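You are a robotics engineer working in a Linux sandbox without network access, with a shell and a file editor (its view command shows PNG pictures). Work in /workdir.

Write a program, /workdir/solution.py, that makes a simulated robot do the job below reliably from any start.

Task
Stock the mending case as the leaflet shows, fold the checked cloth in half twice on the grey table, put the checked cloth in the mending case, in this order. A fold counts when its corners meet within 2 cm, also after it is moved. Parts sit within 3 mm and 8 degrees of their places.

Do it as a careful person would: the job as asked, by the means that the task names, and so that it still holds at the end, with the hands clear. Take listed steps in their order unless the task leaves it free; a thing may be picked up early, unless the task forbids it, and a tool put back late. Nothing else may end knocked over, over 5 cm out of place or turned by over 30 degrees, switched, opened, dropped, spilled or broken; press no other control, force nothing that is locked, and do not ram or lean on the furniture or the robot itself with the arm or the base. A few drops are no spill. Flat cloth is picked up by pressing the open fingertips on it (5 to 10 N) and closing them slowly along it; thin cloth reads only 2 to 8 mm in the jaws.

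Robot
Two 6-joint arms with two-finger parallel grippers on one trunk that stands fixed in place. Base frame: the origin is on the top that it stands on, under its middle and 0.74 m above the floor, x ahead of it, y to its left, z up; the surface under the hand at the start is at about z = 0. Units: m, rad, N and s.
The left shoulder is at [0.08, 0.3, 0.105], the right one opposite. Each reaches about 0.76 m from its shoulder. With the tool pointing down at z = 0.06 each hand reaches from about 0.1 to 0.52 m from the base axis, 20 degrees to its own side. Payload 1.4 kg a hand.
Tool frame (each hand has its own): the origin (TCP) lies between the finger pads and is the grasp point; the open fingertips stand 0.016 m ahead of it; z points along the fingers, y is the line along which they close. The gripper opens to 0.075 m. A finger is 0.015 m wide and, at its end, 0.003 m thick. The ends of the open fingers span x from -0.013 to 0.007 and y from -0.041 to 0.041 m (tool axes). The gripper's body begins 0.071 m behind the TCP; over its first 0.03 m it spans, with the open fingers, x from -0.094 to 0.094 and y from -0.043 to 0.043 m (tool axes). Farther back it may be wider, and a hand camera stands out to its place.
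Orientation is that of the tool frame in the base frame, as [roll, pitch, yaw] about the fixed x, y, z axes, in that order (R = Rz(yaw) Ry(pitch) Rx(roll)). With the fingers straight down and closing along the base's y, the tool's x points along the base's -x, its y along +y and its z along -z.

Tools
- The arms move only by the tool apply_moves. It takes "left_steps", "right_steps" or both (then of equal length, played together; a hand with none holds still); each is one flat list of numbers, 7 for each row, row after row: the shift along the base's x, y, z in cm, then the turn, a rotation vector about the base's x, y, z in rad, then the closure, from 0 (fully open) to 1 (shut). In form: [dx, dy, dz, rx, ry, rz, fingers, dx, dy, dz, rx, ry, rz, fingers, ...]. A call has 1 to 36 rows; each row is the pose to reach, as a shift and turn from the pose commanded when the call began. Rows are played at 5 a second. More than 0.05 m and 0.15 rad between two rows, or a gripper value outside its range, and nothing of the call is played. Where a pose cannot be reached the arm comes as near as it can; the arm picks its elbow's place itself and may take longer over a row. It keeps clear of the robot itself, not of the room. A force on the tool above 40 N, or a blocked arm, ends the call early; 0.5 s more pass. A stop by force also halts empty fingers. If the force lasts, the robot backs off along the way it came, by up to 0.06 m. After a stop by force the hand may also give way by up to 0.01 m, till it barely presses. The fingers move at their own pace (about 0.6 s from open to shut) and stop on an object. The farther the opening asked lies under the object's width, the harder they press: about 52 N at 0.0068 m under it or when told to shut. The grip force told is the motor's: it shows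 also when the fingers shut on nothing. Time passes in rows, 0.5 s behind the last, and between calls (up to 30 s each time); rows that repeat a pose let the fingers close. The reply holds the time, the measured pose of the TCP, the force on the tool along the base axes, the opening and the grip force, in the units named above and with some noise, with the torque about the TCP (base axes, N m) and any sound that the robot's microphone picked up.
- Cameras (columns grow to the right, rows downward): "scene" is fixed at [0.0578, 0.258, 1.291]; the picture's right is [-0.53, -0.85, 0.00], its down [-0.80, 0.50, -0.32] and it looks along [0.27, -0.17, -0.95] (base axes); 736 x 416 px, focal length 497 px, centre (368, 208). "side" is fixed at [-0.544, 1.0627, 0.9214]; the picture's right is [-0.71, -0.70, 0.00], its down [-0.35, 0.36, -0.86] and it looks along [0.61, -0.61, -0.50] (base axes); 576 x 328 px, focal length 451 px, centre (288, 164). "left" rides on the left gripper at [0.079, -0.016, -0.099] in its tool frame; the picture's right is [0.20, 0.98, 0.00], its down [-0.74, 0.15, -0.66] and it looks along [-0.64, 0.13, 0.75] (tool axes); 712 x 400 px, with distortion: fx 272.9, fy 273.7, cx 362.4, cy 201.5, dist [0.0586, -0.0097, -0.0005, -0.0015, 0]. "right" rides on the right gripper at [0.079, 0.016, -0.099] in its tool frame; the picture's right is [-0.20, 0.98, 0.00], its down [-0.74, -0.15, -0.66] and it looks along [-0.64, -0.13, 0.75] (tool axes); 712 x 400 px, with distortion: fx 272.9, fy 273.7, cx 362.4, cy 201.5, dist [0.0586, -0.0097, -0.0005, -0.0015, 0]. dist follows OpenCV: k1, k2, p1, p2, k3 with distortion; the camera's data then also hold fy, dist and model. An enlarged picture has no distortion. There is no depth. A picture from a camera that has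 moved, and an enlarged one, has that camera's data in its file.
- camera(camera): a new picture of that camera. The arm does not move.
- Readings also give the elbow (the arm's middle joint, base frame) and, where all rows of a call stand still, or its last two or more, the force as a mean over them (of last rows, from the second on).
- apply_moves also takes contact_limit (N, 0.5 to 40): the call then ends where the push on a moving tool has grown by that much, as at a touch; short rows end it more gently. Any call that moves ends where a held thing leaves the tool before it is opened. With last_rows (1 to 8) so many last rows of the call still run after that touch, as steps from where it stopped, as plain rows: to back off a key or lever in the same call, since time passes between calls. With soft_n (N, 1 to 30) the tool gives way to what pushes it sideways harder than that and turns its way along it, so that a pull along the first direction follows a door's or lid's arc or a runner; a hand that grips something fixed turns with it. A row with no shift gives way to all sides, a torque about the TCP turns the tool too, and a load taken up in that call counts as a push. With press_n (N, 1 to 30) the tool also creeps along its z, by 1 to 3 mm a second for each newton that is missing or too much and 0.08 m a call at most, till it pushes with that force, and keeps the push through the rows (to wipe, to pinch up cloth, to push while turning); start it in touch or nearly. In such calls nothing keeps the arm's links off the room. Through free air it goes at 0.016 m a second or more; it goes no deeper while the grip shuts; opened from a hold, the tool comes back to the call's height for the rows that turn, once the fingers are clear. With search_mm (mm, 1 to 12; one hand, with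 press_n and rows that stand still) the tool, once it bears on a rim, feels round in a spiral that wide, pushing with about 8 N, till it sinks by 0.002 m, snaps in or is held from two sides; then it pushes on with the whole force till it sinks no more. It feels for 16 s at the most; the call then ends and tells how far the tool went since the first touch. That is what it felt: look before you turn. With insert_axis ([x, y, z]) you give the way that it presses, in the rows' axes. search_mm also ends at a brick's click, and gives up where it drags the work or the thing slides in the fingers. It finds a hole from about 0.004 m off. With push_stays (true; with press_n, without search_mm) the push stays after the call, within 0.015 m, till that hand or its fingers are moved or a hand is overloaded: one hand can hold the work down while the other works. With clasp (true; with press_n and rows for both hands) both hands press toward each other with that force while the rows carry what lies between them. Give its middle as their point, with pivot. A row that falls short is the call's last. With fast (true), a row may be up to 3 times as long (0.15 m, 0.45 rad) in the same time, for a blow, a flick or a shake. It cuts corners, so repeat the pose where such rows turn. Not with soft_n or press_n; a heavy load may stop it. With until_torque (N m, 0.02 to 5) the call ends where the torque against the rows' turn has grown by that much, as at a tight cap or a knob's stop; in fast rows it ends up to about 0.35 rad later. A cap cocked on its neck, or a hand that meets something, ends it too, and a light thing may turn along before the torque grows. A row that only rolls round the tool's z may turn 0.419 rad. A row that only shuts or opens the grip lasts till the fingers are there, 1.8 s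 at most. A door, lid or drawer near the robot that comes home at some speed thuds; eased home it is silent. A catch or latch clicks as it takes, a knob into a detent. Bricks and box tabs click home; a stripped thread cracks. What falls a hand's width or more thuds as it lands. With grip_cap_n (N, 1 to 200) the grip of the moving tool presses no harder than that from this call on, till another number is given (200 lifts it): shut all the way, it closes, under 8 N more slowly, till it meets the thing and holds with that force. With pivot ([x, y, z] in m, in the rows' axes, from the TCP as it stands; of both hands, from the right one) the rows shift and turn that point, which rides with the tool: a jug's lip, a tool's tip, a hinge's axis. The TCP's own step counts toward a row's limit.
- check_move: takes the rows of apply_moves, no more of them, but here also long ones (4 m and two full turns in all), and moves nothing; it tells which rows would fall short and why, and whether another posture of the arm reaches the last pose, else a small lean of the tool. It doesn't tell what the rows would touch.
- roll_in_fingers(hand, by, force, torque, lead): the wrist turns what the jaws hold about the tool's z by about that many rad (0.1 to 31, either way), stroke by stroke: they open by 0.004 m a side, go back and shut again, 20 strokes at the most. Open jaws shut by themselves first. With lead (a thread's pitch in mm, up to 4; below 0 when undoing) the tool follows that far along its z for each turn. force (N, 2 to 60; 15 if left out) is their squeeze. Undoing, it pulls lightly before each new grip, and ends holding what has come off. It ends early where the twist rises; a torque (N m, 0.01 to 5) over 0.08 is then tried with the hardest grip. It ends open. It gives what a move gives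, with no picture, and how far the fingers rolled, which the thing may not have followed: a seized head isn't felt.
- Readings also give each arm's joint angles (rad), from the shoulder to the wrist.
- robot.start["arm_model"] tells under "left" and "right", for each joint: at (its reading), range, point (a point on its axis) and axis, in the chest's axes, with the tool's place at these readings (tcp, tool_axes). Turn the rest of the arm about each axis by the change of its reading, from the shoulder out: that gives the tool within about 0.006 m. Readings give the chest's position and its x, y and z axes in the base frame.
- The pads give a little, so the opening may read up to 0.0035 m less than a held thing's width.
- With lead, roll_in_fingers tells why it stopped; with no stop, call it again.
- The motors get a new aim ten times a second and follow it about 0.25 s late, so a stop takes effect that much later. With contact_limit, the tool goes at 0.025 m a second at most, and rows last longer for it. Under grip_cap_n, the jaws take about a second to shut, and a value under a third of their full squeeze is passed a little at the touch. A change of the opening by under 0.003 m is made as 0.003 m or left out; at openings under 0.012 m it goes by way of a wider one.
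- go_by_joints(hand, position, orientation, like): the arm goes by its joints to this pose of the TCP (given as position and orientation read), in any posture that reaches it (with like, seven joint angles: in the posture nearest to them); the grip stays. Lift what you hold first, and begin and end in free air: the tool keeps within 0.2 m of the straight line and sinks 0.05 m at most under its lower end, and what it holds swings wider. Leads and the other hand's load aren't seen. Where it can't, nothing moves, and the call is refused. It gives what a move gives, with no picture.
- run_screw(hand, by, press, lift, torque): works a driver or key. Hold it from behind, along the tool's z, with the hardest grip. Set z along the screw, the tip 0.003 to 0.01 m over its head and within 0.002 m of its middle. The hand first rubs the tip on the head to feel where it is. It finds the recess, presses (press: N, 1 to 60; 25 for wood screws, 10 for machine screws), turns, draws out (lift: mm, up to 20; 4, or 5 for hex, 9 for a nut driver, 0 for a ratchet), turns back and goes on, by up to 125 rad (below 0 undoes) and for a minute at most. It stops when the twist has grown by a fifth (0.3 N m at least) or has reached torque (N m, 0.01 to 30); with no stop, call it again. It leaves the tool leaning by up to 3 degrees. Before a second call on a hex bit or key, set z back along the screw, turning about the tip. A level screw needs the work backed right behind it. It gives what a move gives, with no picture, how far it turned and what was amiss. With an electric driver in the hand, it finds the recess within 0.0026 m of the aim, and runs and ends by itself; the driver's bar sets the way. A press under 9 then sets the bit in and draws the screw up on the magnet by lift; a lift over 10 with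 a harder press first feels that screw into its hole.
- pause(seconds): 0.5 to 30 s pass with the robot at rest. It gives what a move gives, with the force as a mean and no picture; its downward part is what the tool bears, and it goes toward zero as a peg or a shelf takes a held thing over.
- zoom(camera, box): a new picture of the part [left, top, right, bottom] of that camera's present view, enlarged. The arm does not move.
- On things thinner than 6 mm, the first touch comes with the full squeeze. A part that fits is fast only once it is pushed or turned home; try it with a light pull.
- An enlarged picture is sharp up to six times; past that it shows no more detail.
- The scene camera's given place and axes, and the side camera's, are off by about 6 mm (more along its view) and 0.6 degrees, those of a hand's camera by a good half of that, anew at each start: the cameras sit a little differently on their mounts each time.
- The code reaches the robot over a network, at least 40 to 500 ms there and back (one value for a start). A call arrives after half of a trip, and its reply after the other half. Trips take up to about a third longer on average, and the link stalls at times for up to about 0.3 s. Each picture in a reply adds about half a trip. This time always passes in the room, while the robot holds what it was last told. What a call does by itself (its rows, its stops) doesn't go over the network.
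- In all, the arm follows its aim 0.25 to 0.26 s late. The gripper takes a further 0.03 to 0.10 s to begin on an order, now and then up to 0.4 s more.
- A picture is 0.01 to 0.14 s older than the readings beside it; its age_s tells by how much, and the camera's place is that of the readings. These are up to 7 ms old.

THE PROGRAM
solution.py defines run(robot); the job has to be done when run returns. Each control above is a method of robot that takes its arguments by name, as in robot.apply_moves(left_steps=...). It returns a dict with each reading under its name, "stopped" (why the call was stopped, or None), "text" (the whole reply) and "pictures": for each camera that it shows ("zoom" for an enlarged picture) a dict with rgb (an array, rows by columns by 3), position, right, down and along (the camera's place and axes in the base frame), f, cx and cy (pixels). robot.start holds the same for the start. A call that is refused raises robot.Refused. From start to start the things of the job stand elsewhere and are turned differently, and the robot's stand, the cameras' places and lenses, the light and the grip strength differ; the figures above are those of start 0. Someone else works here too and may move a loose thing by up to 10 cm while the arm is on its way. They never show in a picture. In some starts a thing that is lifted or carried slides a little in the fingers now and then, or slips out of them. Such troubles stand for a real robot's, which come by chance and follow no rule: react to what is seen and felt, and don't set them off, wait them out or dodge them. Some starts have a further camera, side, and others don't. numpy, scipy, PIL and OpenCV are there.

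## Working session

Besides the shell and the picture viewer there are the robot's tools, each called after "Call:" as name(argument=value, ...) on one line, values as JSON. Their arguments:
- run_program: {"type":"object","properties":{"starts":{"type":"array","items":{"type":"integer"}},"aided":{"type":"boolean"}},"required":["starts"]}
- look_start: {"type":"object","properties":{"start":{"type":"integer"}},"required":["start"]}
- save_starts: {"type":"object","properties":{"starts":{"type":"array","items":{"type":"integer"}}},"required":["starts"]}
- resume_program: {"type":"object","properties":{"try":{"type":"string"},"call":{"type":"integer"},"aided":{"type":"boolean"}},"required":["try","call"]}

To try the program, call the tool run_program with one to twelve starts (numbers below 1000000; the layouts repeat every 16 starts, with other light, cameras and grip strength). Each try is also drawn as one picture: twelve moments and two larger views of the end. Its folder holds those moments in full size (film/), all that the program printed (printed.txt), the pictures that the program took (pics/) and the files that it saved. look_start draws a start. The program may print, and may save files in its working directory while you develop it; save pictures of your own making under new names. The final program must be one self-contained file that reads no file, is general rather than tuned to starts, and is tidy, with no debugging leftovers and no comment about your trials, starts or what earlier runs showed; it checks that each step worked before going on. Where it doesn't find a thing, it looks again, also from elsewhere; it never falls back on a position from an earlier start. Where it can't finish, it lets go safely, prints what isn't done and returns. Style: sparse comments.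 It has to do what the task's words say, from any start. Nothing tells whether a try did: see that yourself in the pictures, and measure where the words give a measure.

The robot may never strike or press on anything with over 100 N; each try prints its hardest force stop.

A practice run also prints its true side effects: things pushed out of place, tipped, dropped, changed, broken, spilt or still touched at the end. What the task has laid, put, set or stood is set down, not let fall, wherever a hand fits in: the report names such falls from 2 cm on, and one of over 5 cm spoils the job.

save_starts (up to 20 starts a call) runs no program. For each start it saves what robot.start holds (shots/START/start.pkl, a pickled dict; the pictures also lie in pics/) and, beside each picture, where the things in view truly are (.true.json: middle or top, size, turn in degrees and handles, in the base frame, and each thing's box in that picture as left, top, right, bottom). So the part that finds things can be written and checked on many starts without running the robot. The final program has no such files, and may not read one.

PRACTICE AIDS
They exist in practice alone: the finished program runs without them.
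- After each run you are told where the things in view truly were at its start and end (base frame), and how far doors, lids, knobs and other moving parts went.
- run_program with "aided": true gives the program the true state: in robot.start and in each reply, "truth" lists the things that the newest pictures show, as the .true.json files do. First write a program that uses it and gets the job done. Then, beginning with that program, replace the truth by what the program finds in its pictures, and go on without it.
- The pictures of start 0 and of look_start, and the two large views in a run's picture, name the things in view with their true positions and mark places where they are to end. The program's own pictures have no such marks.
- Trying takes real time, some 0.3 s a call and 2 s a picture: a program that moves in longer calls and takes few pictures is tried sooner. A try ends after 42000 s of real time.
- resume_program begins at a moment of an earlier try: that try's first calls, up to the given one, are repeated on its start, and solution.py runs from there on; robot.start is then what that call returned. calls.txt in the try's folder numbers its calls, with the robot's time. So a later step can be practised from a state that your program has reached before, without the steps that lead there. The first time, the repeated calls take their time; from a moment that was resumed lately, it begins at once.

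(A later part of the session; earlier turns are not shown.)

```bash
cd /workdir; ls; cat src/7_cloth.py
```

```text
build.py
bx.py
cg
cg2
cl.py
cs
devlib.py
dims.py
e.py
ed.py
el.py
f10.py
f11.py
f12.py
f13.py
f14.py
f15.py
f16.py
f17.py
f18.py
f2.py
f3.py
f4.py
f5.py
f6.py
f7.py
f8.py
f9.py
finals.txt
g1
h1
land.py
lc
lf
lg
lint.py
ln
lp.py
ls2
mkvar.py
mock.py
mont.py
nw
old
ov.py
p2.py
pics
plot.py
pm.py
rb.py
rb2.py
rigs
runs
score.py
shots
sl
sm.py
solution.py
src
start0
sv.py
t.py
t1.py
t10.py
t100.py
t101.py
t102.py
t103.py
t104.py
t105.py
t106.py
t107.py
t108.py
t109.py
t11.py
t110.py
t111.py
t112.py
t113.py
t114.py
t115.py
t116.py
t117.py
t118.py
t119.py
t12.py
t120.py
t121.py
t122.py
t123.py
t124.py
t125.py
t126.py
t127.py
t128.py
t129.py
t13.py
t130.py
t131.py
t132.py
t133.py
t134.py
t135.py
t136.py
t137.py
t138.py
t139.py
t14.py
t140.py
t141.py
t142.py
t143.py
t15.py
t150.py
t151.py
t152.py
t153.py
t154.py
t155.py
t156.py
t157.py
t158.py
t159.py
t16.py
t160.py
t161.py
t162.py
t163.py
t164.py
t165.py
t166.py
t167.py
t168.py
t17.py
t170.py
t171.py
t172.py
t173.py
t174.py
t175.py
t176.py
t177.py
t178.py
t179.py
t18.py
t180.py
t181.py
t182.py
t183.py
t184.py
t185.py
t186.py
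t187.py
t188.py
t189.py
t19.py
t190.py
t191.py
t192.py
t193.py
t2.py
t20.py
t207.py
t208.py
t209.py
t21.py
t210.py
t211.py
t212.py
t213.py
t214.py
t215.py
t216.py
t217.py
t218.py
t22.py
t220.py
t221.py
t222.py
t223.py
t23.py
t230.py
t231.py
t232.py
t233.py
t24.py
t25.py
t26.py
t27.py
t28.py
t29.py
t3.py
t30.py
t31.py
t32.py
t33.py
t34.py
t4.py
t40.py
t41.py
t42.py
t43.py
t44.py
t45.py
t46.py
t5.py
t6.py
t60.py
t61.py
t62.py
t63.py
t64.py
t65.py
t66.py
t67.py
t68.py
t69.py
t7.py
t70.py
t71.py
t72.py
t73.py
t74.py
t75.py
t76.py
t77.py
t78.py
t79.py
t8.py
t80.py
t81.py
t82.py
t83.py
t84.py
t85.py
t86.py
t87.py
t88.py
t89.py
t9.py
t90.py
t91.py
t92.py
t93.py
t94.py
t95.py
t96.py
t97.py
t98.py
t99.py
tt.py
v
vm.py
vv.py
vw.py
wv.py
wv2.py
wv3.py
wz.py
x


# -------------------------------------------------------- seeing the cloth

CLOTH, LAYER = .333, .00105
CHECK = CLOTH / 20


def cloth_evidence(views, points, doubt=.2, favour=1):
    """Above zero where the views show blue at the points, below zero where they show none. Near views count more."""
    points, evidence = points + 2 * LAYER * Z, np.zeros(points.shape[:-1])
    for view in views:
        pixels, weight = view.project(points), view.eye[2] / ((points - view.eye) ** 2).sum(-1)
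        evidence += weight ** favour * (lookup(view.blueness, pixels) - doubt) * view.shows(pixels)
    return evidence


class Sheet:
    """The rectangle round the cloth, and the share of it that the cloth fills."""

    def __init__(self, frame, size, filled=1.):
        self.frame, self.size, self.filled = frame, np.array(size), filled
    def __repr__(self): return f'sheet {np.round(place(self.frame)[:2] * 1000)} {heading(self.frame[:3, 0]):.2f} {np.round(self.size * 1000)} {self.filled:.2f}'  #D

    def folds(self, play=.04, filled=.78):
        """How often the cloth is folded in half; None if its outline fits no such folds."""
        halved = self.size < .75 * CLOTH
        return halved.sum() if self.filled > filled and (abs(self.size - CLOTH / (1 + halved)) < play).all() else None

    def points(self, spare=0.):
        return apply(self.frame, grid(*[np.linspace(-half, half, 12) for half in self.size / 2 + spare], [0]))

    def edges(self):
        """For each edge: a frame in its middle with x inward, and the cloth's length and width from there."""
        return [(self.frame @ pose(0 * Z, rot(i * PI / 2 * Z)) @ pose(-self.size[i % 2] / 2 * X), *np.roll(self.size, i))
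                for i in range(4)]

    def corners(self):
        return [edge @ pose(-width / 2 * Y) for edge, _, width in self.edges()]

    def facing(self, direction):
        """The same rectangle with its x axis as near to the direction as can be, and across it if it is a strip."""
        edge, *size = max(self.edges(), key=lambda each: (each[1] < .75 * each[2], each[0][:3, 0] @ direction))
        return Sheet(pose(place(self.frame), edge), size, self.filled)

    def arc(self, drift, turn):
        """Closely spaced motions that drift and turn the cloth evenly; the drift turns along with the cloth."""
        middle = place(self.frame)
        shares = np.pad(np.linspace(0, 1, int((norm(drift) + .11 * abs(turn)) / .011) + 2), 2, 'edge')
        chords = (shares * np.sinc(shares * turn / 2 / PI))[:, None] * (rot(np.outer(shares * turn / 2, Z)) @ drift)
        return pose(middle + chords, rot(np.outer(shares * turn, Z))) @ pose(-middle)

    def tows(self, drift, turn):
        """Spots by which to tow the cloth so that friction turns it as asked, each with the drift that fits it.

        A long stretch of cloth that is pushed ahead of the spot would pleat.
        """
        middle = place(self.frame)
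        rests, spots = (self.points(spare) - middle for spare in (-.01, -.035))
        drifts = drift + grid(span(.24, .01), span(.24, .01), [0])
        drags = unit(drifts[:, None] + turn * np.cross(Z, rests))
        force, moment = drags.mean(1), np.cross(rests, drags)[..., 2:].mean(1)
        off_line = abs(force @ np.cross(Z, spots).T - moment) / (norm(force)[:, None] + 1e-6)
        lead = unit(force) @ spots.T
        pushed = (unit(force) @ rests.T).max(1, keepdims=True) - lead
        misfit = norm(drifts - drift)[:, None] + 5 * off_line + .2 * abs(lead - .04) + 2 * np.maximum(pushed - .13, 0)
        return zip(misfit.min(0), middle + spots, drifts[misfit.argmin(0)])


def find_sheet(views, room, direction):
    def patch_areas(mask):
        _, labels, stats, _ = cv2.connectedComponentsWithStats(mask)
        return mask * stats[labels, cv2.CC_STAT_AREA] * step ** 2

    step = .0015
    along_x, along_y = span(TABLE_HALF[0], step), span(TABLE_HALF[1], step)
    points = room.grounded(apply(room.table, grid(along_x, along_y, [0]))).reshape(len(along_x), -1, 3)
    blue = (cloth_evidence(views, points, favour=3) > 0).astype(np.uint8)
    blue[blue > 0] = body_distance(points[blue > 0] + .01 * Z) > .01
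    blue = cv2.morphologyEx(blue, cv2.MORPH_OPEN, np.ones((3, 3)))
    blue[patch_areas(blue) < .0001] = 0
    areas = patch_areas(cv2.morphologyEx(blue, cv2.MORPH_CLOSE, cv2.getStructuringElement(cv2.MORPH_ELLIPSE, (31, 31))))
    if areas.max() < .004:
        return None
    middle, size, degrees = cv2.minAreaRect(points[areas == areas.max(), :2].astype(np.float32))
    return Sheet(planar(np.array([*middle, np.radians(degrees)])), size, areas.max() / np.prod(size)).facing(direction)


def find_corner(views, guess, along, across, reach=.03, turned=True):
    """The corner near the guess from which the cloth extends along and across; None if there is none."""
    coarse, fine = (reach + .02, reach + .04, .002, span(.24, .06)), (.032, .06, .0008, span(.15, .025))
    for outside, inside, step, turns in (coarse, fine):
        steps = np.arange(-outside, inside, step)
        fits = []
        for turn in turns if turned else [0]:
            axes = np.array([along, across]) @ rot(turn * Z).T
            evidence = cloth_evidence(views, guess + grid(steps, steps) @ axes, .08).reshape(len(steps), -1) * step ** 2
            sums = evidence[::-1, ::-1].cumsum(0).cumsum(1)[::-1, ::-1]
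            offset = steps[[*np.unravel_index(sums.argmax(), sums.shape)]] - step / 2
            fits.append((sums.max() - evidence.clip(0).sum(), (evidence > 0).sum() * step ** 2, offset, axes))
        _, area, offset, (along, across) = max(fits, key=lambda fit: fit[0])
        if area < .0004 or offset.min() < .006 - outside:
            return None
        guess = guess + offset @ [along, across]
    return guess


def edge_turn(views, corner, across):
    """How far the edge that runs from the corner is turned from this direction; the cloth lies to its right."""
    steps, reach = span(.04, .001), np.arange(.01, .125, .003)
    evidence = cloth_evidence(views, corner + grid(steps, reach) @ [np.cross(across, Z), across], .08).reshape(len(steps), -1)
    lines = grid(span(.004, .001), span(.25, .01))
    rows = np.round((lines @ [np.ones(len(reach)), reach] - steps[0]) / .001).astype(int)
    beyond = evidence[::-1].cumsum(0)[::-1][rows, np.arange(len(reach))].sum(1)
    return -lines[(beyond - abs(lines[:, 1])).argmax(), 1]


def stripe_phase(view, spot, along):
    """The phase at the spot of the stripes that cross this direction, as a unit complex number; 0 if none show."""
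    offsets = grid(span(.046, .002), span(.022, .002))
    pixels = view.project(spot + offsets @ [along, np.cross(Z, along)])
    weights = np.exp(-norm(offsets / [.018, .009]) ** 2 / 2) * view.shows(pixels) + 1e-9
    shades = lookup(view.tints[1] - view.tints[0], pixels)
    turns, scales = grid(np.arange(-.8, .41, .04), np.arange(.8, 1.3, .04)).T
    waves = np.exp(1j * PI / CHECK * offsets @ (scales * [np.cos(turns), np.sin(turns)]))
    fits = weights * (shades - np.average(shades, weights=weights)) @ waves / weights.sum()
    best = fits[abs(fits).argmax()]
    return best / abs(best) if abs(best) > .04 else 0


# ----------------------------------------------------------------- folding

PEAK_FORCE, PIN_FORCE = 18, 3.5
T = {}  #D


def squeeze(rig, arms, posed, opening, shut=.001, cap=200):
    """Shut the fingers slowly while the hands take the poses given for each opening."""
    openings = np.r_[np.linspace(opening, .012, 10)[1:], np.full(8, shut)]
    for _ in range(4):
        try:
            return rig.play({arm: ([posed(arm, max(each, .01)) for each in openings], openings) for arm in arms}, grip_cap_n=cap)
        except Stopped as stop:
            # Cloth that gives way between the fingers is reported as a lost hold.
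            if 'left the tool' not in str(stop):
                raise
            openings = openings[openings <= max(shut, *(arm.gap for arm in arms))]


class Fold:
    """Each hand has its poses from a corner on its own side of the cloth: onward along that side, inward and up."""

    def __init__(self, rig, sheet):
        self.rig, self.arms = rig, rig.arms
        edge, length, width = min(sheet.edges(), key=lambda each: each[0][0, 0])
        self.onward = edge[:3, 0]
        middle = place(edge) + self.PINCH_AT * length * self.onward
        self.corners = {arm: middle - width / 2 * self.inward(arm) for arm in self.arms}
        self.insets, self.splays = dict(zip(self.arms, self.INSETS)), dict(zip(self.arms, self.SPLAYS))
        self.lags, self.pinched_again = dict.fromkeys(self.arms, 0.), False

    def inward(self, arm):
        return np.cross(Z, self.onward) * (1 if arm is self.rig.left else -1)

    def tool(self, arm, onward, height, tilt=0., opening=0.):
        """The pose with the rear fingertip at this place from the hand's corner; a tilt points the fingers back."""
        turn = rot(tilt * np.cross(Z, self.onward))
        matrix = turn @ hand_down(heading(self.inward(arm)), self.splays[arm])
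        point = self.insets[arm] * self.inward(arm) + onward * self.onward + (height + .006 * abs(matrix[2, 0])) * Z
        return pose(self.corners[arm], rot(-self.lags[arm] * Z)) @ at_tip(point + opening / 2 * turn @ self.onward, matrix)

    def go(self, *stops, arms=None, step=.012, opening=None):
        self.rig.carry({arm: [self.tool(arm, *stop) for stop in stops] for arm in arms or self.arms}, step, opening)

    def settle(self, *stop, arms=None):
        for arm in arms or self.arms:
            arm.settle(self.tool(arm, *stop), .008)

    def middle(self):
        return np.mean([*self.corners.values()], 0)

    def spacing(self):
        return norm(self.corners[self.rig.left] - self.corners[self.rig.right])

    def square_up(self, middle, onward, stretch=0.):
        spacing, self.onward = self.spacing() + stretch, onward
        self.corners = {arm: middle - spacing / 2 * self.inward(arm) for arm in self.arms}

    def within_reach(self):
        """Splay the hands as far as they need to reach their corners; returns whether that is enough."""
        for arm in self.arms:
            while not arm.reaches(np.array([self.tool(arm, 0, height, -.015) for height in (-.01, .02)]), .08).all():
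                self.splays[arm] += .04
                if self.splays[arm] > .82:
                    return False
        return True

    def press(self, tools):
        self.rig.play({arm: ([arm.pressing(tool, self.FORCE * share) for share in (0, .3, .6, 1, 1)], None)
                       for arm, tool in tools.items()})
        dev_now(self.rig, 'pressed'); dev_look([*tools])  #D

    def empty_hands(self):
        return [arm for arm in self.arms if arm.gap < 1.2 * LAYER]

    def take_up(self):
        arms = self.arms
        for attempt in range(4):
            self.pinch(arms, attempt)
            dev('GAP', *[arm.gap * 1000 for arm in self.arms])  #D
            arms = self.missed()
            if not arms:
                return
            self.pinched_again |= self.rig.right in arms
        raise Trouble('the fingers did not catch the cloth')

    def let_go(self, onward, height, tilt):
        """Open the fingers on the table and draw them off the pinched ridge."""
        gaps = np.array([.008, .014, .02, .02])
        self.rig.play({arm: ([self.tool(arm, onward + gap / 2, height, tilt, -gap) for gap in gaps], gaps) for arm in self.arms})
        dev_now(self.rig, 'wide')  #D
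        self.go((onward + .022, .02, tilt, -.02), (onward + .035, .05, .2, -.02), step=.006)
        dev_now(self.rig, 'open')  #D

    def leave(self):
        self.rig.carry({arm: [shifted(arm.goal, .02 * Z), shifted(arm.goal, .05 * Z - .06 * self.inward(arm))]
                        for arm in self.arms})
        [arm.look() for arm in self.arms]  #D


class FirstFold(Fold):
    """The cloth is lifted by the ends of its middle line, so that its halves hang together, and is laid down so."""
    PINCH_AT, INSETS, SPLAYS, FORCE = .5, (.025, .025), (.15, .15), 9
    OPENING, TILT = .036, .4
    UP, OUT = ((0, .1, .2), (0, .18, .5)), (-.205, .175, .75)
    DOWN = ((-.19, .155, .75), (-.17, .146, .75), (-.145, .133, .75),
            (-.085, .1, TILT), (-.035, .055, TILT), (-.01, .02, TILT), (0, .008, TILT))

    def see_side(self, arm, overview):
        """Find the middle of the hand's side of the cloth."""
        def extent(direction, steps, sideways):
            evidence = cloth_evidence(views, self.corners[arm] + steps[:, None, None] * direction + sideways, .08)
            return steps[evidence.sum(1).cumsum().argmax()]

        views, inward = [arm.look(), overview], self.inward(arm)
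        hem = np.outer(np.arange(.012, .045, .002), inward)
        ahead, behind = (extent(way * self.onward, CLOTH / 2 + span(.047, .001), hem) for way in (1, -1))
        aside = extent(-inward, span(.04, .001), np.outer(span(.033, .002), self.onward))
        dev('NOTE middle', arm.side[0], np.array([ahead, behind]) * 1000, -aside * 1000)  #D
        if abs(ahead + behind - CLOTH) > .022 or abs(aside) > .025:
            raise Trouble('the cloth is not where it was seen')
< truncated lines 514-722 >
...(onward - .02, .066)
        dev_step(self)  #D
        self.leave()
        self.see_corners([right], -1)
        right.stand_aside(self.corners[right] + grid(span(.12, .04), span(.12, .04), [0]))
        self.arms, self.corners[left], self.insets[left], self.splays[left] = [left], self.corners[right], 0, .1
        self.lags[left] = -PI / 4
        left.travel(self.tool(left, -.07, .05))
        self.stroke(-.058, .072)


TOW_PATH = [(.11, -.015), (.07, -.01), (.035, -.005), (0, 0), (-.055, .018), (-.102, -.008), (-.106, -.055), (-.086, -.095)]


def astride(corner, lean, inward, height, gap):
    """The pose over a corner with the inner fingertip at this place and the outer one a little lower."""
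    turn = rot(-.003 / max(gap + .003, .024) * Y)
    return corner @ at_tip([inward, 0, height] - gap / 2 * turn @ X, turn @ hand_down(-PI / 2, lean))


class Folder:
    """Folds the cloth and lays it in the case."""

    def __init__(self, rig):
        self.rig, self.room, self.failures = rig, rig.room, 0
        self.sheet = self.peak = self.depth = None
        self.beside = max(self.tray[1, 3] + .15, .55 * self.tray[1, 3] + .08) * Y

    @property
    def tray(self):
        return self.room.case @ pose(TRAY_MIDDLE, rot(PI / 2 * Z))

    def survey(self):
        """See all of the cloth, with a hand camera too where the scene camera's sight is blocked or too slanting."""
        rig = self.rig
        unseen = area = self.sheet.points(.04) if self.sheet else self.room.free_spots(.05)
        direction, views = self.sheet.frame[:3, 0] if self.sheet else X, []
        for attempt in range(6):
            if attempt < 2:
                rig.stand_aside(area)
                views = [rig.look(area + .3 * (area - area.mean(0)))]
            else:
                views += rig.look_closer(unseen)
            self.sheet = find_sheet(views, self.room, direction)
            unseen = area = self.sheet.points(.015) if self.sheet else self.room.free_spots(.05)
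            if self.sheet:
                steepness = unit(place(rig.scene.frame) - area.mean(0))[2]
                slanting = attempt < 3 and self.sheet.folds() != 0 and steepness < .85
                unseen = area[cloth_evidence(views[1:] if slanting else views, area) == 0]
                if len(unseen) <= .02 * attempt * len(area):
                    dev_cloth(self.sheet)  #D
                    return self.sheet
        raise Trouble('the cloth was not found')

    def slides(self, goal, turn):
        """Fingertip spots, drift and turn of slides toward the goal, best first. An open cloth needs both hands."""
        rig, sheet, middle = self.rig, self.sheet, place(self.sheet.frame)
        long = sheet.size > .75 * CLOTH
        across = Y if long.all() else sheet.frame[:3, long.argmax()] * np.sign(sheet.frame[1, long.argmax()])
        choices = []
        for part, detour in product(turn * np.array([1, .75, .5, 0]), np.outer([0, .014, .04], abs(turn) * (X + .6 * Y))):
            drift = rot(-part / 2 * Z) @ (goal + detour - middle) / np.sinc(part / 2 / PI)
            left_over = .12 * abs(turn - part) + .5 * norm(detour)
            if long.any():
                lead = .06 * unit(drift)[0] * long.all()
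                pair = middle + np.outer([.12, -.12], across)
                choices += [(left_over + abs(ahead - lead) / 2, dict(zip(rig.arms, pair + ahead * X)), drift, part)
                            for ahead in span(.06 if long.all() else .03, .03)]
            if not long.all():
                choices += [(left_over + misfit + .01 * norm(spot - place(arm.root)), {arm: spot}, fitting, part)
                            for misfit, spot, fitting in sheet.tows(drift, part) for arm in rig.arms]
        return [choice[1:] for choice in sorted(choices, key=lambda choice: choice[0])]

    def plan_slides(self, goal, turn):
        """The cloth's motions and the hands' ways for the slides that there is room for."""
        def room_round(points):
            return np.minimum(self.room.distance(points), body_distance(points)).min()

        def ways_for(arm, points, turns):
            for twist in (0, .5, -.5, 1, -1):
                yaws = heading(arm.outward(points.mean(0))) + turns - turns.mean() + twist
                way = np.array(arm.leaning(at_tip(points, hand_down(yaws))))
                if arm.clearance(shifted(way, (.01 + points[0, 2]) * Z), 0, alone=True).min() > .012:
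                    yield way

        def apart(ways):
            joints = [backward(arm.root, way) for arm, way in zip(self.rig.arms, ways)]
            return min(self.rig.left.apart(*joints).min(), .04) if ways[1:] else .04

        area, offered = self.sheet.points(-.008) + .012 * Z, []
        for spots, drift, part in self.slides(goal, turn):
            if offered.count(set(spots)) == (2 if self.sheet.folds() else 5):
                continue
            motions = self.sheet.arc(drift, part)
            tracks = {arm: self.room.grounded(apply(motions, [spot])[:, 0]) for arm, spot in spots.items()}
            if any(abs(norm(flat(track - place(arm.root))) - .39).max() > .2 for arm, track in tracks.items()):
                continue
            if room_round(apply(motions, area)) < min(room_round(area) - .005, .005):
                continue
            ways = max(product(*(ways_for(arm, track, heading(motions[:, :3, 0])) for arm, track in tracks.items())),
                       key=apart, default=None)
            if ways and apart(ways) > .02:
                offered.append(set(spots))
                yield motions, dict(zip(spots, ways))

    def slide(self, goal, turn):
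        """Slide the cloth along an arc under the fingertips."""
        rig, part_way = self.rig, .35 * goal + .65 * place(self.sheet.frame)
        for motions, ways in chain(self.plan_slides(goal, turn), self.plan_slides(part_way, turn)):
            with suppress(Trouble):
                for arm in rig.arms:
                    if arm not in ways:
                        arm.stand_aside(apply(motions[::4], self.sheet.points(.05)).reshape(-1, 3))
                rig.take_places({arm: arm.raised(way[0], .05) for arm, way in ways.items()}, 0)
                if rig.allows({arm: [*way, arm.raised(way[-1], .06)] for arm, way in ways.items()}):
                    break
        else:
            raise Trouble('there is no room to slide the cloth')
        rig.carry({arm: [shifted(way[0], .01 * Z)] for arm, way in ways.items()})
        try:
            rig.play({arm: ([arm.pressing(tool, min(2 * row, 3)) for row, tool in enumerate(way)], None)
                      for arm, way in ways.items()})
        finally:
            distances = sum(norm(flat(tip(way[:-3]) - tip(arm.tool))) for arm, way in ways.items())
            self.sheet.frame = motions[distances.argmin()] @ self.sheet.frame
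        between = np.mean([place(arm.root) for arm in ways], 0)
        for arm in sorted(ways, key=lambda arm: -arm.tool[0, 3]):
            away = .13 * (place(arm.root) - between)
            rig.carry({arm: [shifted(ways[arm][-1], lift) for lift in (.014 * Z, .05 * Z + away)]})
        dev('slide', goal, turn, *[arm.side for arm in ways], *[tip(w[[0, -1]])[:, :2].round(2).ravel() for w in ways.values()], 'expect', self.sheet)  #D
        self.survey()

    def arrange(self, goal, yaw, play=.016):
        for attempt in range(7):
            turn = rotvec(pose(goal, rot(yaw * Z)) @ inverse(self.sheet.frame))[2]
            if max(.13 * abs(turn), norm(place(self.sheet.frame) - goal)) < play + .003 * attempt:
                return
            self.slide(goal, turn)
        raise Trouble('the cloth does not slide')

    def fold(self, kind):
        if kind is FirstFold:
            self.sheet = self.sheet.facing(X)
            self.arrange(self.beside + [.3, .16, 0], 0, .03)
        else:
            # Where the case is near, the strip lies aslant, so that the right hand reaches it and lands clear of the case.
            slant = np.clip(4 * self.beside[1] + .2, 0, .22)
            self.arrange(np.array([.28 - .18 * slant, min(self.beside[1] + .14, .135), 0]), slant - PI / 2)
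        fold = kind(self.rig, self.sheet)
        if not fold.within_reach():
            raise Trouble('the cloth is out of reach')
        dev('splays', *fold.splays.values()); save_state(self, self.rig, f'ready{1 + (kind is SecondFold)}')  #D
        self.sheet = fold.make(self.beside)
        self.survey()

    def fold_twice(self):
        folds = self.survey().folds()
        while folds != 2:
            if folds is None:
                raise Trouble('the cloth does not lie flat and square')
            self.fold((FirstFold, SecondFold)[folds])
            if self.sheet.folds() != folds + 1:
                raise Trouble('a fold did not come out right')
            save_state(self, self.rig, f'fold{folds + 1}')  #D
            folds += 1

    def pinch_peak(self, arm):
        """Take hold of the corner where both folds meet. Returns its frame, with x along the diagonal."""
        peak = min(self.sheet.corners(), key=lambda corner: norm(place(corner) - self.peak)) @ pose(0 * Z, rot(PI / 4 * Z))
        peak[:3, 3], opening = self.room.grounded(place(peak)), .053 + .004 * self.failures
        leans = np.arange(0, .9, .02)
        tools = astride(peak, leans, .045, .025, opening)
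        lean = leans[(arm.reaches(tools, .08) + np.minimum(arm.clearance(tools, opening), .015)).argmax()]
        arm.set_opening(opening)
        arm.travel(*arm.leaning([astride(peak, lean, .045, .05, opening)]))
        spots = grid(np.arange(-.02, .06, .001), span(.03, .001), [.003])
        covered = spots[cloth_evidence([arm.look()], apply(peak, spots)) > 0, 0]
        if len(covered) < 100 or covered[12] < -.015:
            raise Trouble('the folded cloth is not where it was seen')
        self.depth = depth = covered[12] + opening - .021
        dev('NOTE peak depth', depth * 1000)  #D
        arm.settle(astride(peak, lean, depth, .025, opening))
        arm.look()  #D
        arm.follow([arm.pressing(astride(peak, lean, depth, height, opening), share * PEAK_FORCE)
                    for height, share in ((.014, 0), (.008, 0), (.004, .3), (.004, .7), (.004, 1), (.004, 1))])
        squeeze(self.rig, [arm], lambda _, gap: arm.pressing(
            astride(peak, lean, depth + min(opening - gap, .01), .004, gap), PEAK_FORCE), opening, 0, 25)
        arm.look(); dev_cloth('shut')  #D
        with suppress(Stopped):
            self.rig.carry({arm: [shifted(arm.tool, height * Z) for height in (0, .035)]})
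        dev('GAP', arm.gap * 1000); arm.look(); dev_cloth('lifted')  #D
        if arm.gap < .7 * LAYER:
            raise Trouble('the fingers did not catch the folded cloth')
        return peak

    def watch_case(self):
        follow_case(self.rig, [self.sheet.points(.02) + WALL_TOP * Z])

    def tow(self, peak, stop, height):
        """Tow the cloth by its peak to the stop, unless that lies behind. Returns the peak's new frame."""
        if unit(flat(stop - place(peak))) @ peak[:3, 0] > .5 or norm(stop - place(peak)) < .005:
            return peak
        way = []
        for spot in np.linspace(flat(place(peak)) + stop * Z, stop, int(norm(stop - place(peak)) / .011) + 2)[1:]:
            peak = pose(spot, rot(heading(apply(peak, .15 * X) - spot) * Z))
            way.append(peak @ at_tip([self.depth - .007, 0, height], hand_down(-PI / 2)))
        try:
            self.rig.carry({self.rig.right: way})
        finally:
            self.peak = tip(self.rig.right.tool)
        self.sheet.frame = peak @ pose(CLOTH / 8 ** .5 * X, rot(-PI / 4 * Z))
        return peak

    def draw_in(self):
        """Tow the cloth over the side wall of the case, and swing it round so that it ends square to the tray."""
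        rig, arm = self.rig, self.rig.right
        rig.left.stand_aside(grid(np.linspace(.1, .55, 8), np.linspace(-.4, .2, 12), [0]))
        peak = self.pinch_peak(arm)
        for stop in TOW_PATH + TOW_PATH[-1:]:
            before = self.tray
            self.watch_case()
            pushes_wall = place(inverse(before) @ self.tray)[0] < -.012
            dev('NOTE pushed', place(inverse(before) @ self.tray)[0] * 1000, pushes_wall)  #D
            peak = self.tow(peak, apply(self.tray, [*stop, 0]), .083 if pushes_wall else .043)
        laid = shifted(arm.goal, apply(self.tray, [.002, .012, .013]) - flat(place(self.tray)) - tip(arm.goal) * Z)
        rig.carry({arm: [laid if arm.clearance([laid], .03)[0] > 0 else shifted(laid, .018 * Z)]})
        arm.look(); dev_cloth('laid'); dev('GAP', arm.gap * 1000, 'room', arm.clearance([laid], .03))  #D
        arm.follow([shifted(arm.goal, gap / 4 * Z) for gap in (.012, .02, .03)], [.012, .02, .03])
        arm.withdraw()

    def overhang(self):
        self.watch_case()
        square = Sheet(inverse(self.tray) @ self.sheet.frame, [CLOTH / 2] * 2)
        dev('NOTE overhang', (abs(square.points()[:, :2]).max() - (CASE_SIDE - WALL)) * 1000)  #D
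        return abs(square.points()[:, :2]).max() - (CASE_SIDE - WALL)

    def stow(self):
        if self.failures:
            self.survey()
        if self.peak is None:
            self.rig.stand_aside(self.room.case_area())
            self.watch_case()
            self.arrange(flat(apply(self.tray, [.275, .02, 0])), heading(-self.tray[:3, 0]), .025)
            self.peak = apply(self.sheet.frame, CLOTH / 4 * (X + Y))
            save_state(self, self.rig, 'slid')  #D
        if self.overhang() > .09:
            self.draw_in()
            self.survey()
        for _ in range(4):
            if self.overhang() < .004:
                return
            askew = heading((inverse(self.tray) @ self.sheet.frame)[:3, 0])
            self.slide(flat(place(self.tray)), PI / 4 - (askew + PI / 4) % (PI / 2))
        if self.overhang() > .01:
            raise Trouble('the cloth does not lie inside the case')

    def recover(self):
        """Lower what the hands hold, open them and lift them clear."""
        for arm in self.rig.arms:
            arm.retake_aim()
        holding = [arm for arm in self.rig.arms if arm.opening < .002 and arm.gap > .7 * LAYER]
        if holding:
            with suppress(*SETBACKS):
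                self.rig.carry({arm: [shifted(arm.goal, min(.02 - tip(arm.goal)[2], 0) * Z)] for arm in holding})
        for arm in self.rig.arms:
            if arm in holding or tip(arm.tool)[2] < .04:
                with suppress(*SETBACKS):
                    arm.set_opening(max(arm.gap, .03))
                    arm.withdraw()

    def persist(self, step):
        for self.failures in range(5):
            try:
                return step()
            except SETBACKS as trouble:
                dev('TROUBLE', trouble, [(x.name, x.lineno) for x in traceback.extract_tb(trouble.__traceback__)])  #D
                reason = trouble
                self.recover()
        raise reason
```

```bash
cd /workdir; grep -n "class SecondFold" src/7_cloth.py; sed -n '/^class SecondFold/,/^TOW_PATH/p' src/7_cloth.py; cat x/var.py; cat x/c20.py
```

```text
302:class SecondFold(Fold):
class SecondFold(Fold):
    """The far end is turned over onto the near one. The right hand has the corners, the left one the first fold."""
    PINCH_AT, INSETS, SPLAYS, FORCE = 0, (.028, .028), (.6, .55), 14
    DEPTHS, LEANS, STEP, PUSH = (.024, .024), (.085, .12), .0025, 2
    TILT, LANDING = .35, -.0225
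    PEEK, LIFT = (.03, .035), (.03, .08)
    HIGH = (-.17, .12, .1), (-.17, .17, .2)
    DOWN = (-.185, .115, .3), (-.15, .112, TILT), (-.11, .095, TILT), (-.085, .075, TILT)
    NEAR = (-.085, .05, TILT), (-.069, .035, TILT)

    def overview(self):
        return self.rig.look(np.vstack([corner + grid([-.1, .1], [-.1, .1], [0]) for corner in self.corners.values()]))

    def see_corners(self, arms, toward):
        """The raised first fold looks askew, and nearer to the other corner than it is."""
        overview, left = self.overview(), self.rig.left
        for arm in arms:
            corner = find_corner([arm.look(), overview], self.corners[arm], toward * self.onward, self.inward(arm),
                                 turned=arm is not left)
            if corner is None:
                raise Trouble('a corner of the cloth is not where it should be')
            arm is left and dev('NOTE width', (self.corners[self.rig.right] - corner) @ self.inward(arm) * 1000)  #D
            self.corners[arm] = corner - .013 * (arm is left) * self.inward(arm)
            dev_corner(arm, self.corners[arm])  #D
        if left in arms and abs(self.spacing() - CLOTH / 2) > .04:
            raise Trouble('the folded cloth has not the width that it should have')

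    def pinch(self, arms, attempt):
        """Gather the edge between one fingertip on the cloth and one that sweeps in, a step lower, from beside it."""
        depths, leans = dict(zip(self.arms, np.add(self.DEPTHS, .002 * attempt))), dict(zip(self.arms, self.LEANS))
        opening = max(depths.values()) + .008

        def tool(arm, height, gap):
            return self.tool(arm, depths[arm], height, -min(self.STEP / gap, leans[arm]), -gap)

        def pressed(arm, gap):
            return arm.pressing(shifted(tool(arm, 0, gap), .005 * self.onward), self.FORCE, self.PUSH * self.onward)

        for arm in arms:
            arm.set_opening(opening)
        self.rig.carry({arm: [tool(arm, .04, opening)] for arm in arms})
        self.see_corners(arms, 1)
        self.within_reach()
        for arm in arms:
            arm.settle(tool(arm, .012, opening))
        self.press({arm: tool(arm, 0, opening) for arm in arms})
        self.rig.play({arm: ([pressed(arm, opening)], None) for arm in arms})
        dev_now(self.rig, 'loaded')  #D
        squeeze(self.rig, arms, pressed, opening)
        dev_now(self.rig, 'shut'); dev_look(arms)  #D
        self.rig.carry({arm: [shifted(arm.tool, height * Z) for height in (0, .012)] for arm in arms}, .006)

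    def pin_and_open(self, onward, toward, opening, arms):
        """Hold the cloth down with one finger while the other one opens, a little higher, onward or back."""
        openings = np.r_[0, 0, np.linspace(0, opening, 7)]
        forces = np.minimum(2 * np.arange(9), PIN_FORCE)
        self.rig.play({arm: ([arm.pressing(self.tool(arm, onward + min(toward, 0) * gap, 0, -.07 * toward, gap), force)
                              for gap, force in zip(openings, forces)], openings) for arm in arms})
        self.rig.carry({arm: [shifted(arm.tool, height * Z) for height in (.006, .05)] for arm in arms}, .008)
        dev_now(self.rig, 'open')  #D

    def missed(self):
        """The right hand has also missed where the lower layer stays behind on the table."""
        right = self.rig.right
        self.go(*[self.PEEK] * 2)
        behind = tip(right.tool) + grid(span(.006, .002) - .026, span(.03, .002)) @ [self.onward, self.inward(right)]
        covered = (cloth_evidence([right.look()], self.rig.room.grounded(behind)) > 0).mean()
        dev('NOTE behind', covered); dev_now(self.rig, 'checked'); dev_look(self.arms)  #D
        arms = [arm for arm in self.arms if arm in self.empty_hands() or arm is right and covered > .12]
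        if arms:
            self.go((.026, .014), (.026, .006))
            self.pin_and_open(.03, -1, .042, arms)
        return arms

    def track_lying_end(self, reach, lag):
        """Follow the lying end, which the pull drags along and turns. The left hand lags by this share of the turn."""
        left, right = self.arms
        views = [self.overview(), right.look()]
        corner = find_corner(views, self.corners[right], -self.onward, self.inward(right), reach)
        dev_corner(right, corner)  #D
        if corner is not None:
            turn = edge_turn(views, corner, self.inward(right))
            across = rot((1 - lag) * turn * Z) @ (self.corners[left] - self.corners[right])
            self.corners, self.onward = {left: corner + across, right: corner}, rot(turn * Z) @ self.onward
            self.lags[left] += lag * turn
            dev('NOTE heading', heading(-self.onward))  #D

    def shortfall(self, sign):
        """How much less cloth than usual lies beyond the right fingers, as the stripes behind them tell."""
        right = self.rig.right
        spot = flat(tip(right.tool)) - .055 * self.onward - .008 * self.inward(right) + .016 * Z
        expected = 6 * (2.2 * LAYER - right.gap)
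        phase = sign * stripe_phase(right.look(), spot, -self.onward) / np.exp(1j * PI * expected / CHECK)
        return expected + np.angle(phase + 1e-9) * CHECK / PI

    def pull_to_end(self):
        """Pull level, so that the new fold rolls on, and return where to land.

        An upper half that tows the lower one is lifted off it.
        """
        right, onward, usual, towed, shortfalls = self.rig.right, -.058, self.LANDING, 0, []
        for _ in range(7):
            self.settle(onward, .021, self.TILT)
            before = self.corners[right]
            self.track_lying_end(.03, lag=1)
            if not shortfalls:
                second_stripe = self.corners[right] - .02 * self.onward + .025 * self.inward(right)
                sign = -np.sign(stripe_phase(right.look(), second_stripe + 2 * LAYER * Z, -self.onward).real)
            shortfalls.append(self.shortfall(sign))
            # Cloth is short where the outer layer alone has slipped, so the inner one would overshoot.
            landing = usual + min(np.median(shortfalls[-3:]) * np.array([.45, .85])) - .005 * self.pinched_again
            moved = (self.corners[right] - before) @ self.onward
            onward, towed = onward - moved, towed + moved
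            dev('NOTE roll', onward * 1000, moved * 1000, 'landing', landing * 1000, shortfalls[-1] * 820); dev_now(self.rig, 'pull')  #D
            if onward > landing - .006:
                break
            onward = min(onward + .02, landing - .003)
            if towed > .011:
                self.go((-.058, .075, self.TILT), (-.048, .055, self.TILT), (min(onward, -.036), .033, self.TILT))
                usual, towed = self.LANDING - .003, 0
        return landing

    def make(self, beside):
        self.rig.take_places({arm: shifted(self.tool(arm, .05, .05), -.07 * self.inward(arm)) for arm in self.arms}, .04)
        self.take_up()
        self.go(self.LIFT)
        middle = self.middle() + (.28 - self.middle()[0]) / self.onward[0] * self.onward
        self.square_up(middle + max(beside[1] + .13 - middle[1], 0) * Y, self.onward, .005)
        dev('NOTE aside', (beside[1] + .13 - middle[1]) * 1000, heading(-self.onward))  #D
        dev_now(self.rig, 'lift'); dev_look(self.arms)  #D
        self.go(*self.HIGH)
        self.splays = dict(zip(self.arms, (.68, .44)))
        dev_now(self.rig, 'high'); dev_look(self.arms)  #D
        self.go(*self.DOWN)
        dev_now(self.rig, 'low'); dev_look(self.arms)  #D
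        self.square_up(self.middle() + .04 * self.onward, self.onward)
        self.track_lying_end(.05, lag=0)
        self.insets[self.rig.left] -= .002
        dev_held(self.arms)  #D
        self.go(*self.NEAR)
        landing = self.pull_to_end()
        self.settle(landing, .01, self.TILT)
        dev_now(self.rig, 'down'); dev_step(self)  #D
        self.let_go(landing, .01, self.TILT)
        dev_step(self)  #D
        self.stroke_open(landing)
        self.leave()
        return Sheet(pose(self.corners[self.rig.right] + CLOTH / 4 * (X + Y)), [CLOTH / 2, CLOTH / 2])

    def stroke(self, onward, length):
        self.go(*[(onward - .012, .05, -.08)] * 3, opening=0)
        self.go((onward - .012, .014, -.08), (onward, .008, -.08), step=.008)
        self.pin_and_open(onward, 1, length, self.arms)

    def stroke_open(self, onward):
        """The pinched ridge lies folded back. It is stroked flat, and once more toward the loose corners."""
        left, right = self.arms
        self.insets = {left: .022, right: .042}
        self.stroke(onward - .02, .066)
        dev_step(self)  #D
        self.leave()
        self.see_corners([right], -1)
        right.stand_aside(self.corners[right] + grid(span(.12, .04), span(.12, .04), [0]))
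        self.arms, self.corners[left], self.insets[left], self.splays[left] = [left], self.corners[right], 0, .1
        self.lags[left] = -PI / 4
        left.travel(self.tool(left, -.07, .05))
        self.stroke(-.058, .072)


TOW_PATH = [(.11, -.015), (.07, -.01), (.035, -.005), (0, 0), (-.055, .018), (-.102, -.008), (-.106, -.055), (-.086, -.095)]
VAR={n:dict(look=1,stow=1) for n in range(600)}

def run(robot):
  try:
    n,rig=ready(robot); T.update(VAR.get(n,{})); dev('VAR',VAR.get(n))
    T.update(now=1,room=1); virtual_parts(rig); f=Folder(rig)
    [setattr(SecondFold,k,v) for k,v in T.items() if k.isupper()]; [setattr(FirstFold,k[2:],v) for k,v in T.items() if k[:2]=='f_']
    f.persist(f.fold_twice)
    if 'fake' in T:
        room=rig.room; motion=f.tray@planar(np.array(T['fake']))@inverse(f.tray)
        for p in room.parts: p.foot=apply(motion,p.foot)
        dev('FAKE',place(room.case)); room.case=motion@room.case
        old=Folder.watch_case; count=[0]
        def watch(s):
            count[0]+=1
            if count[0]>=T['when']: old(s)
        Folder.watch_case=watch
    T.get("stow") and f.persist(f.stow); dev('END',place(rig.room.case))
  except Exception as e: dev('CRASH',repr(e),[(x.name,x.lineno) for x in traceback.extract_tb(e.__traceback__)])
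```

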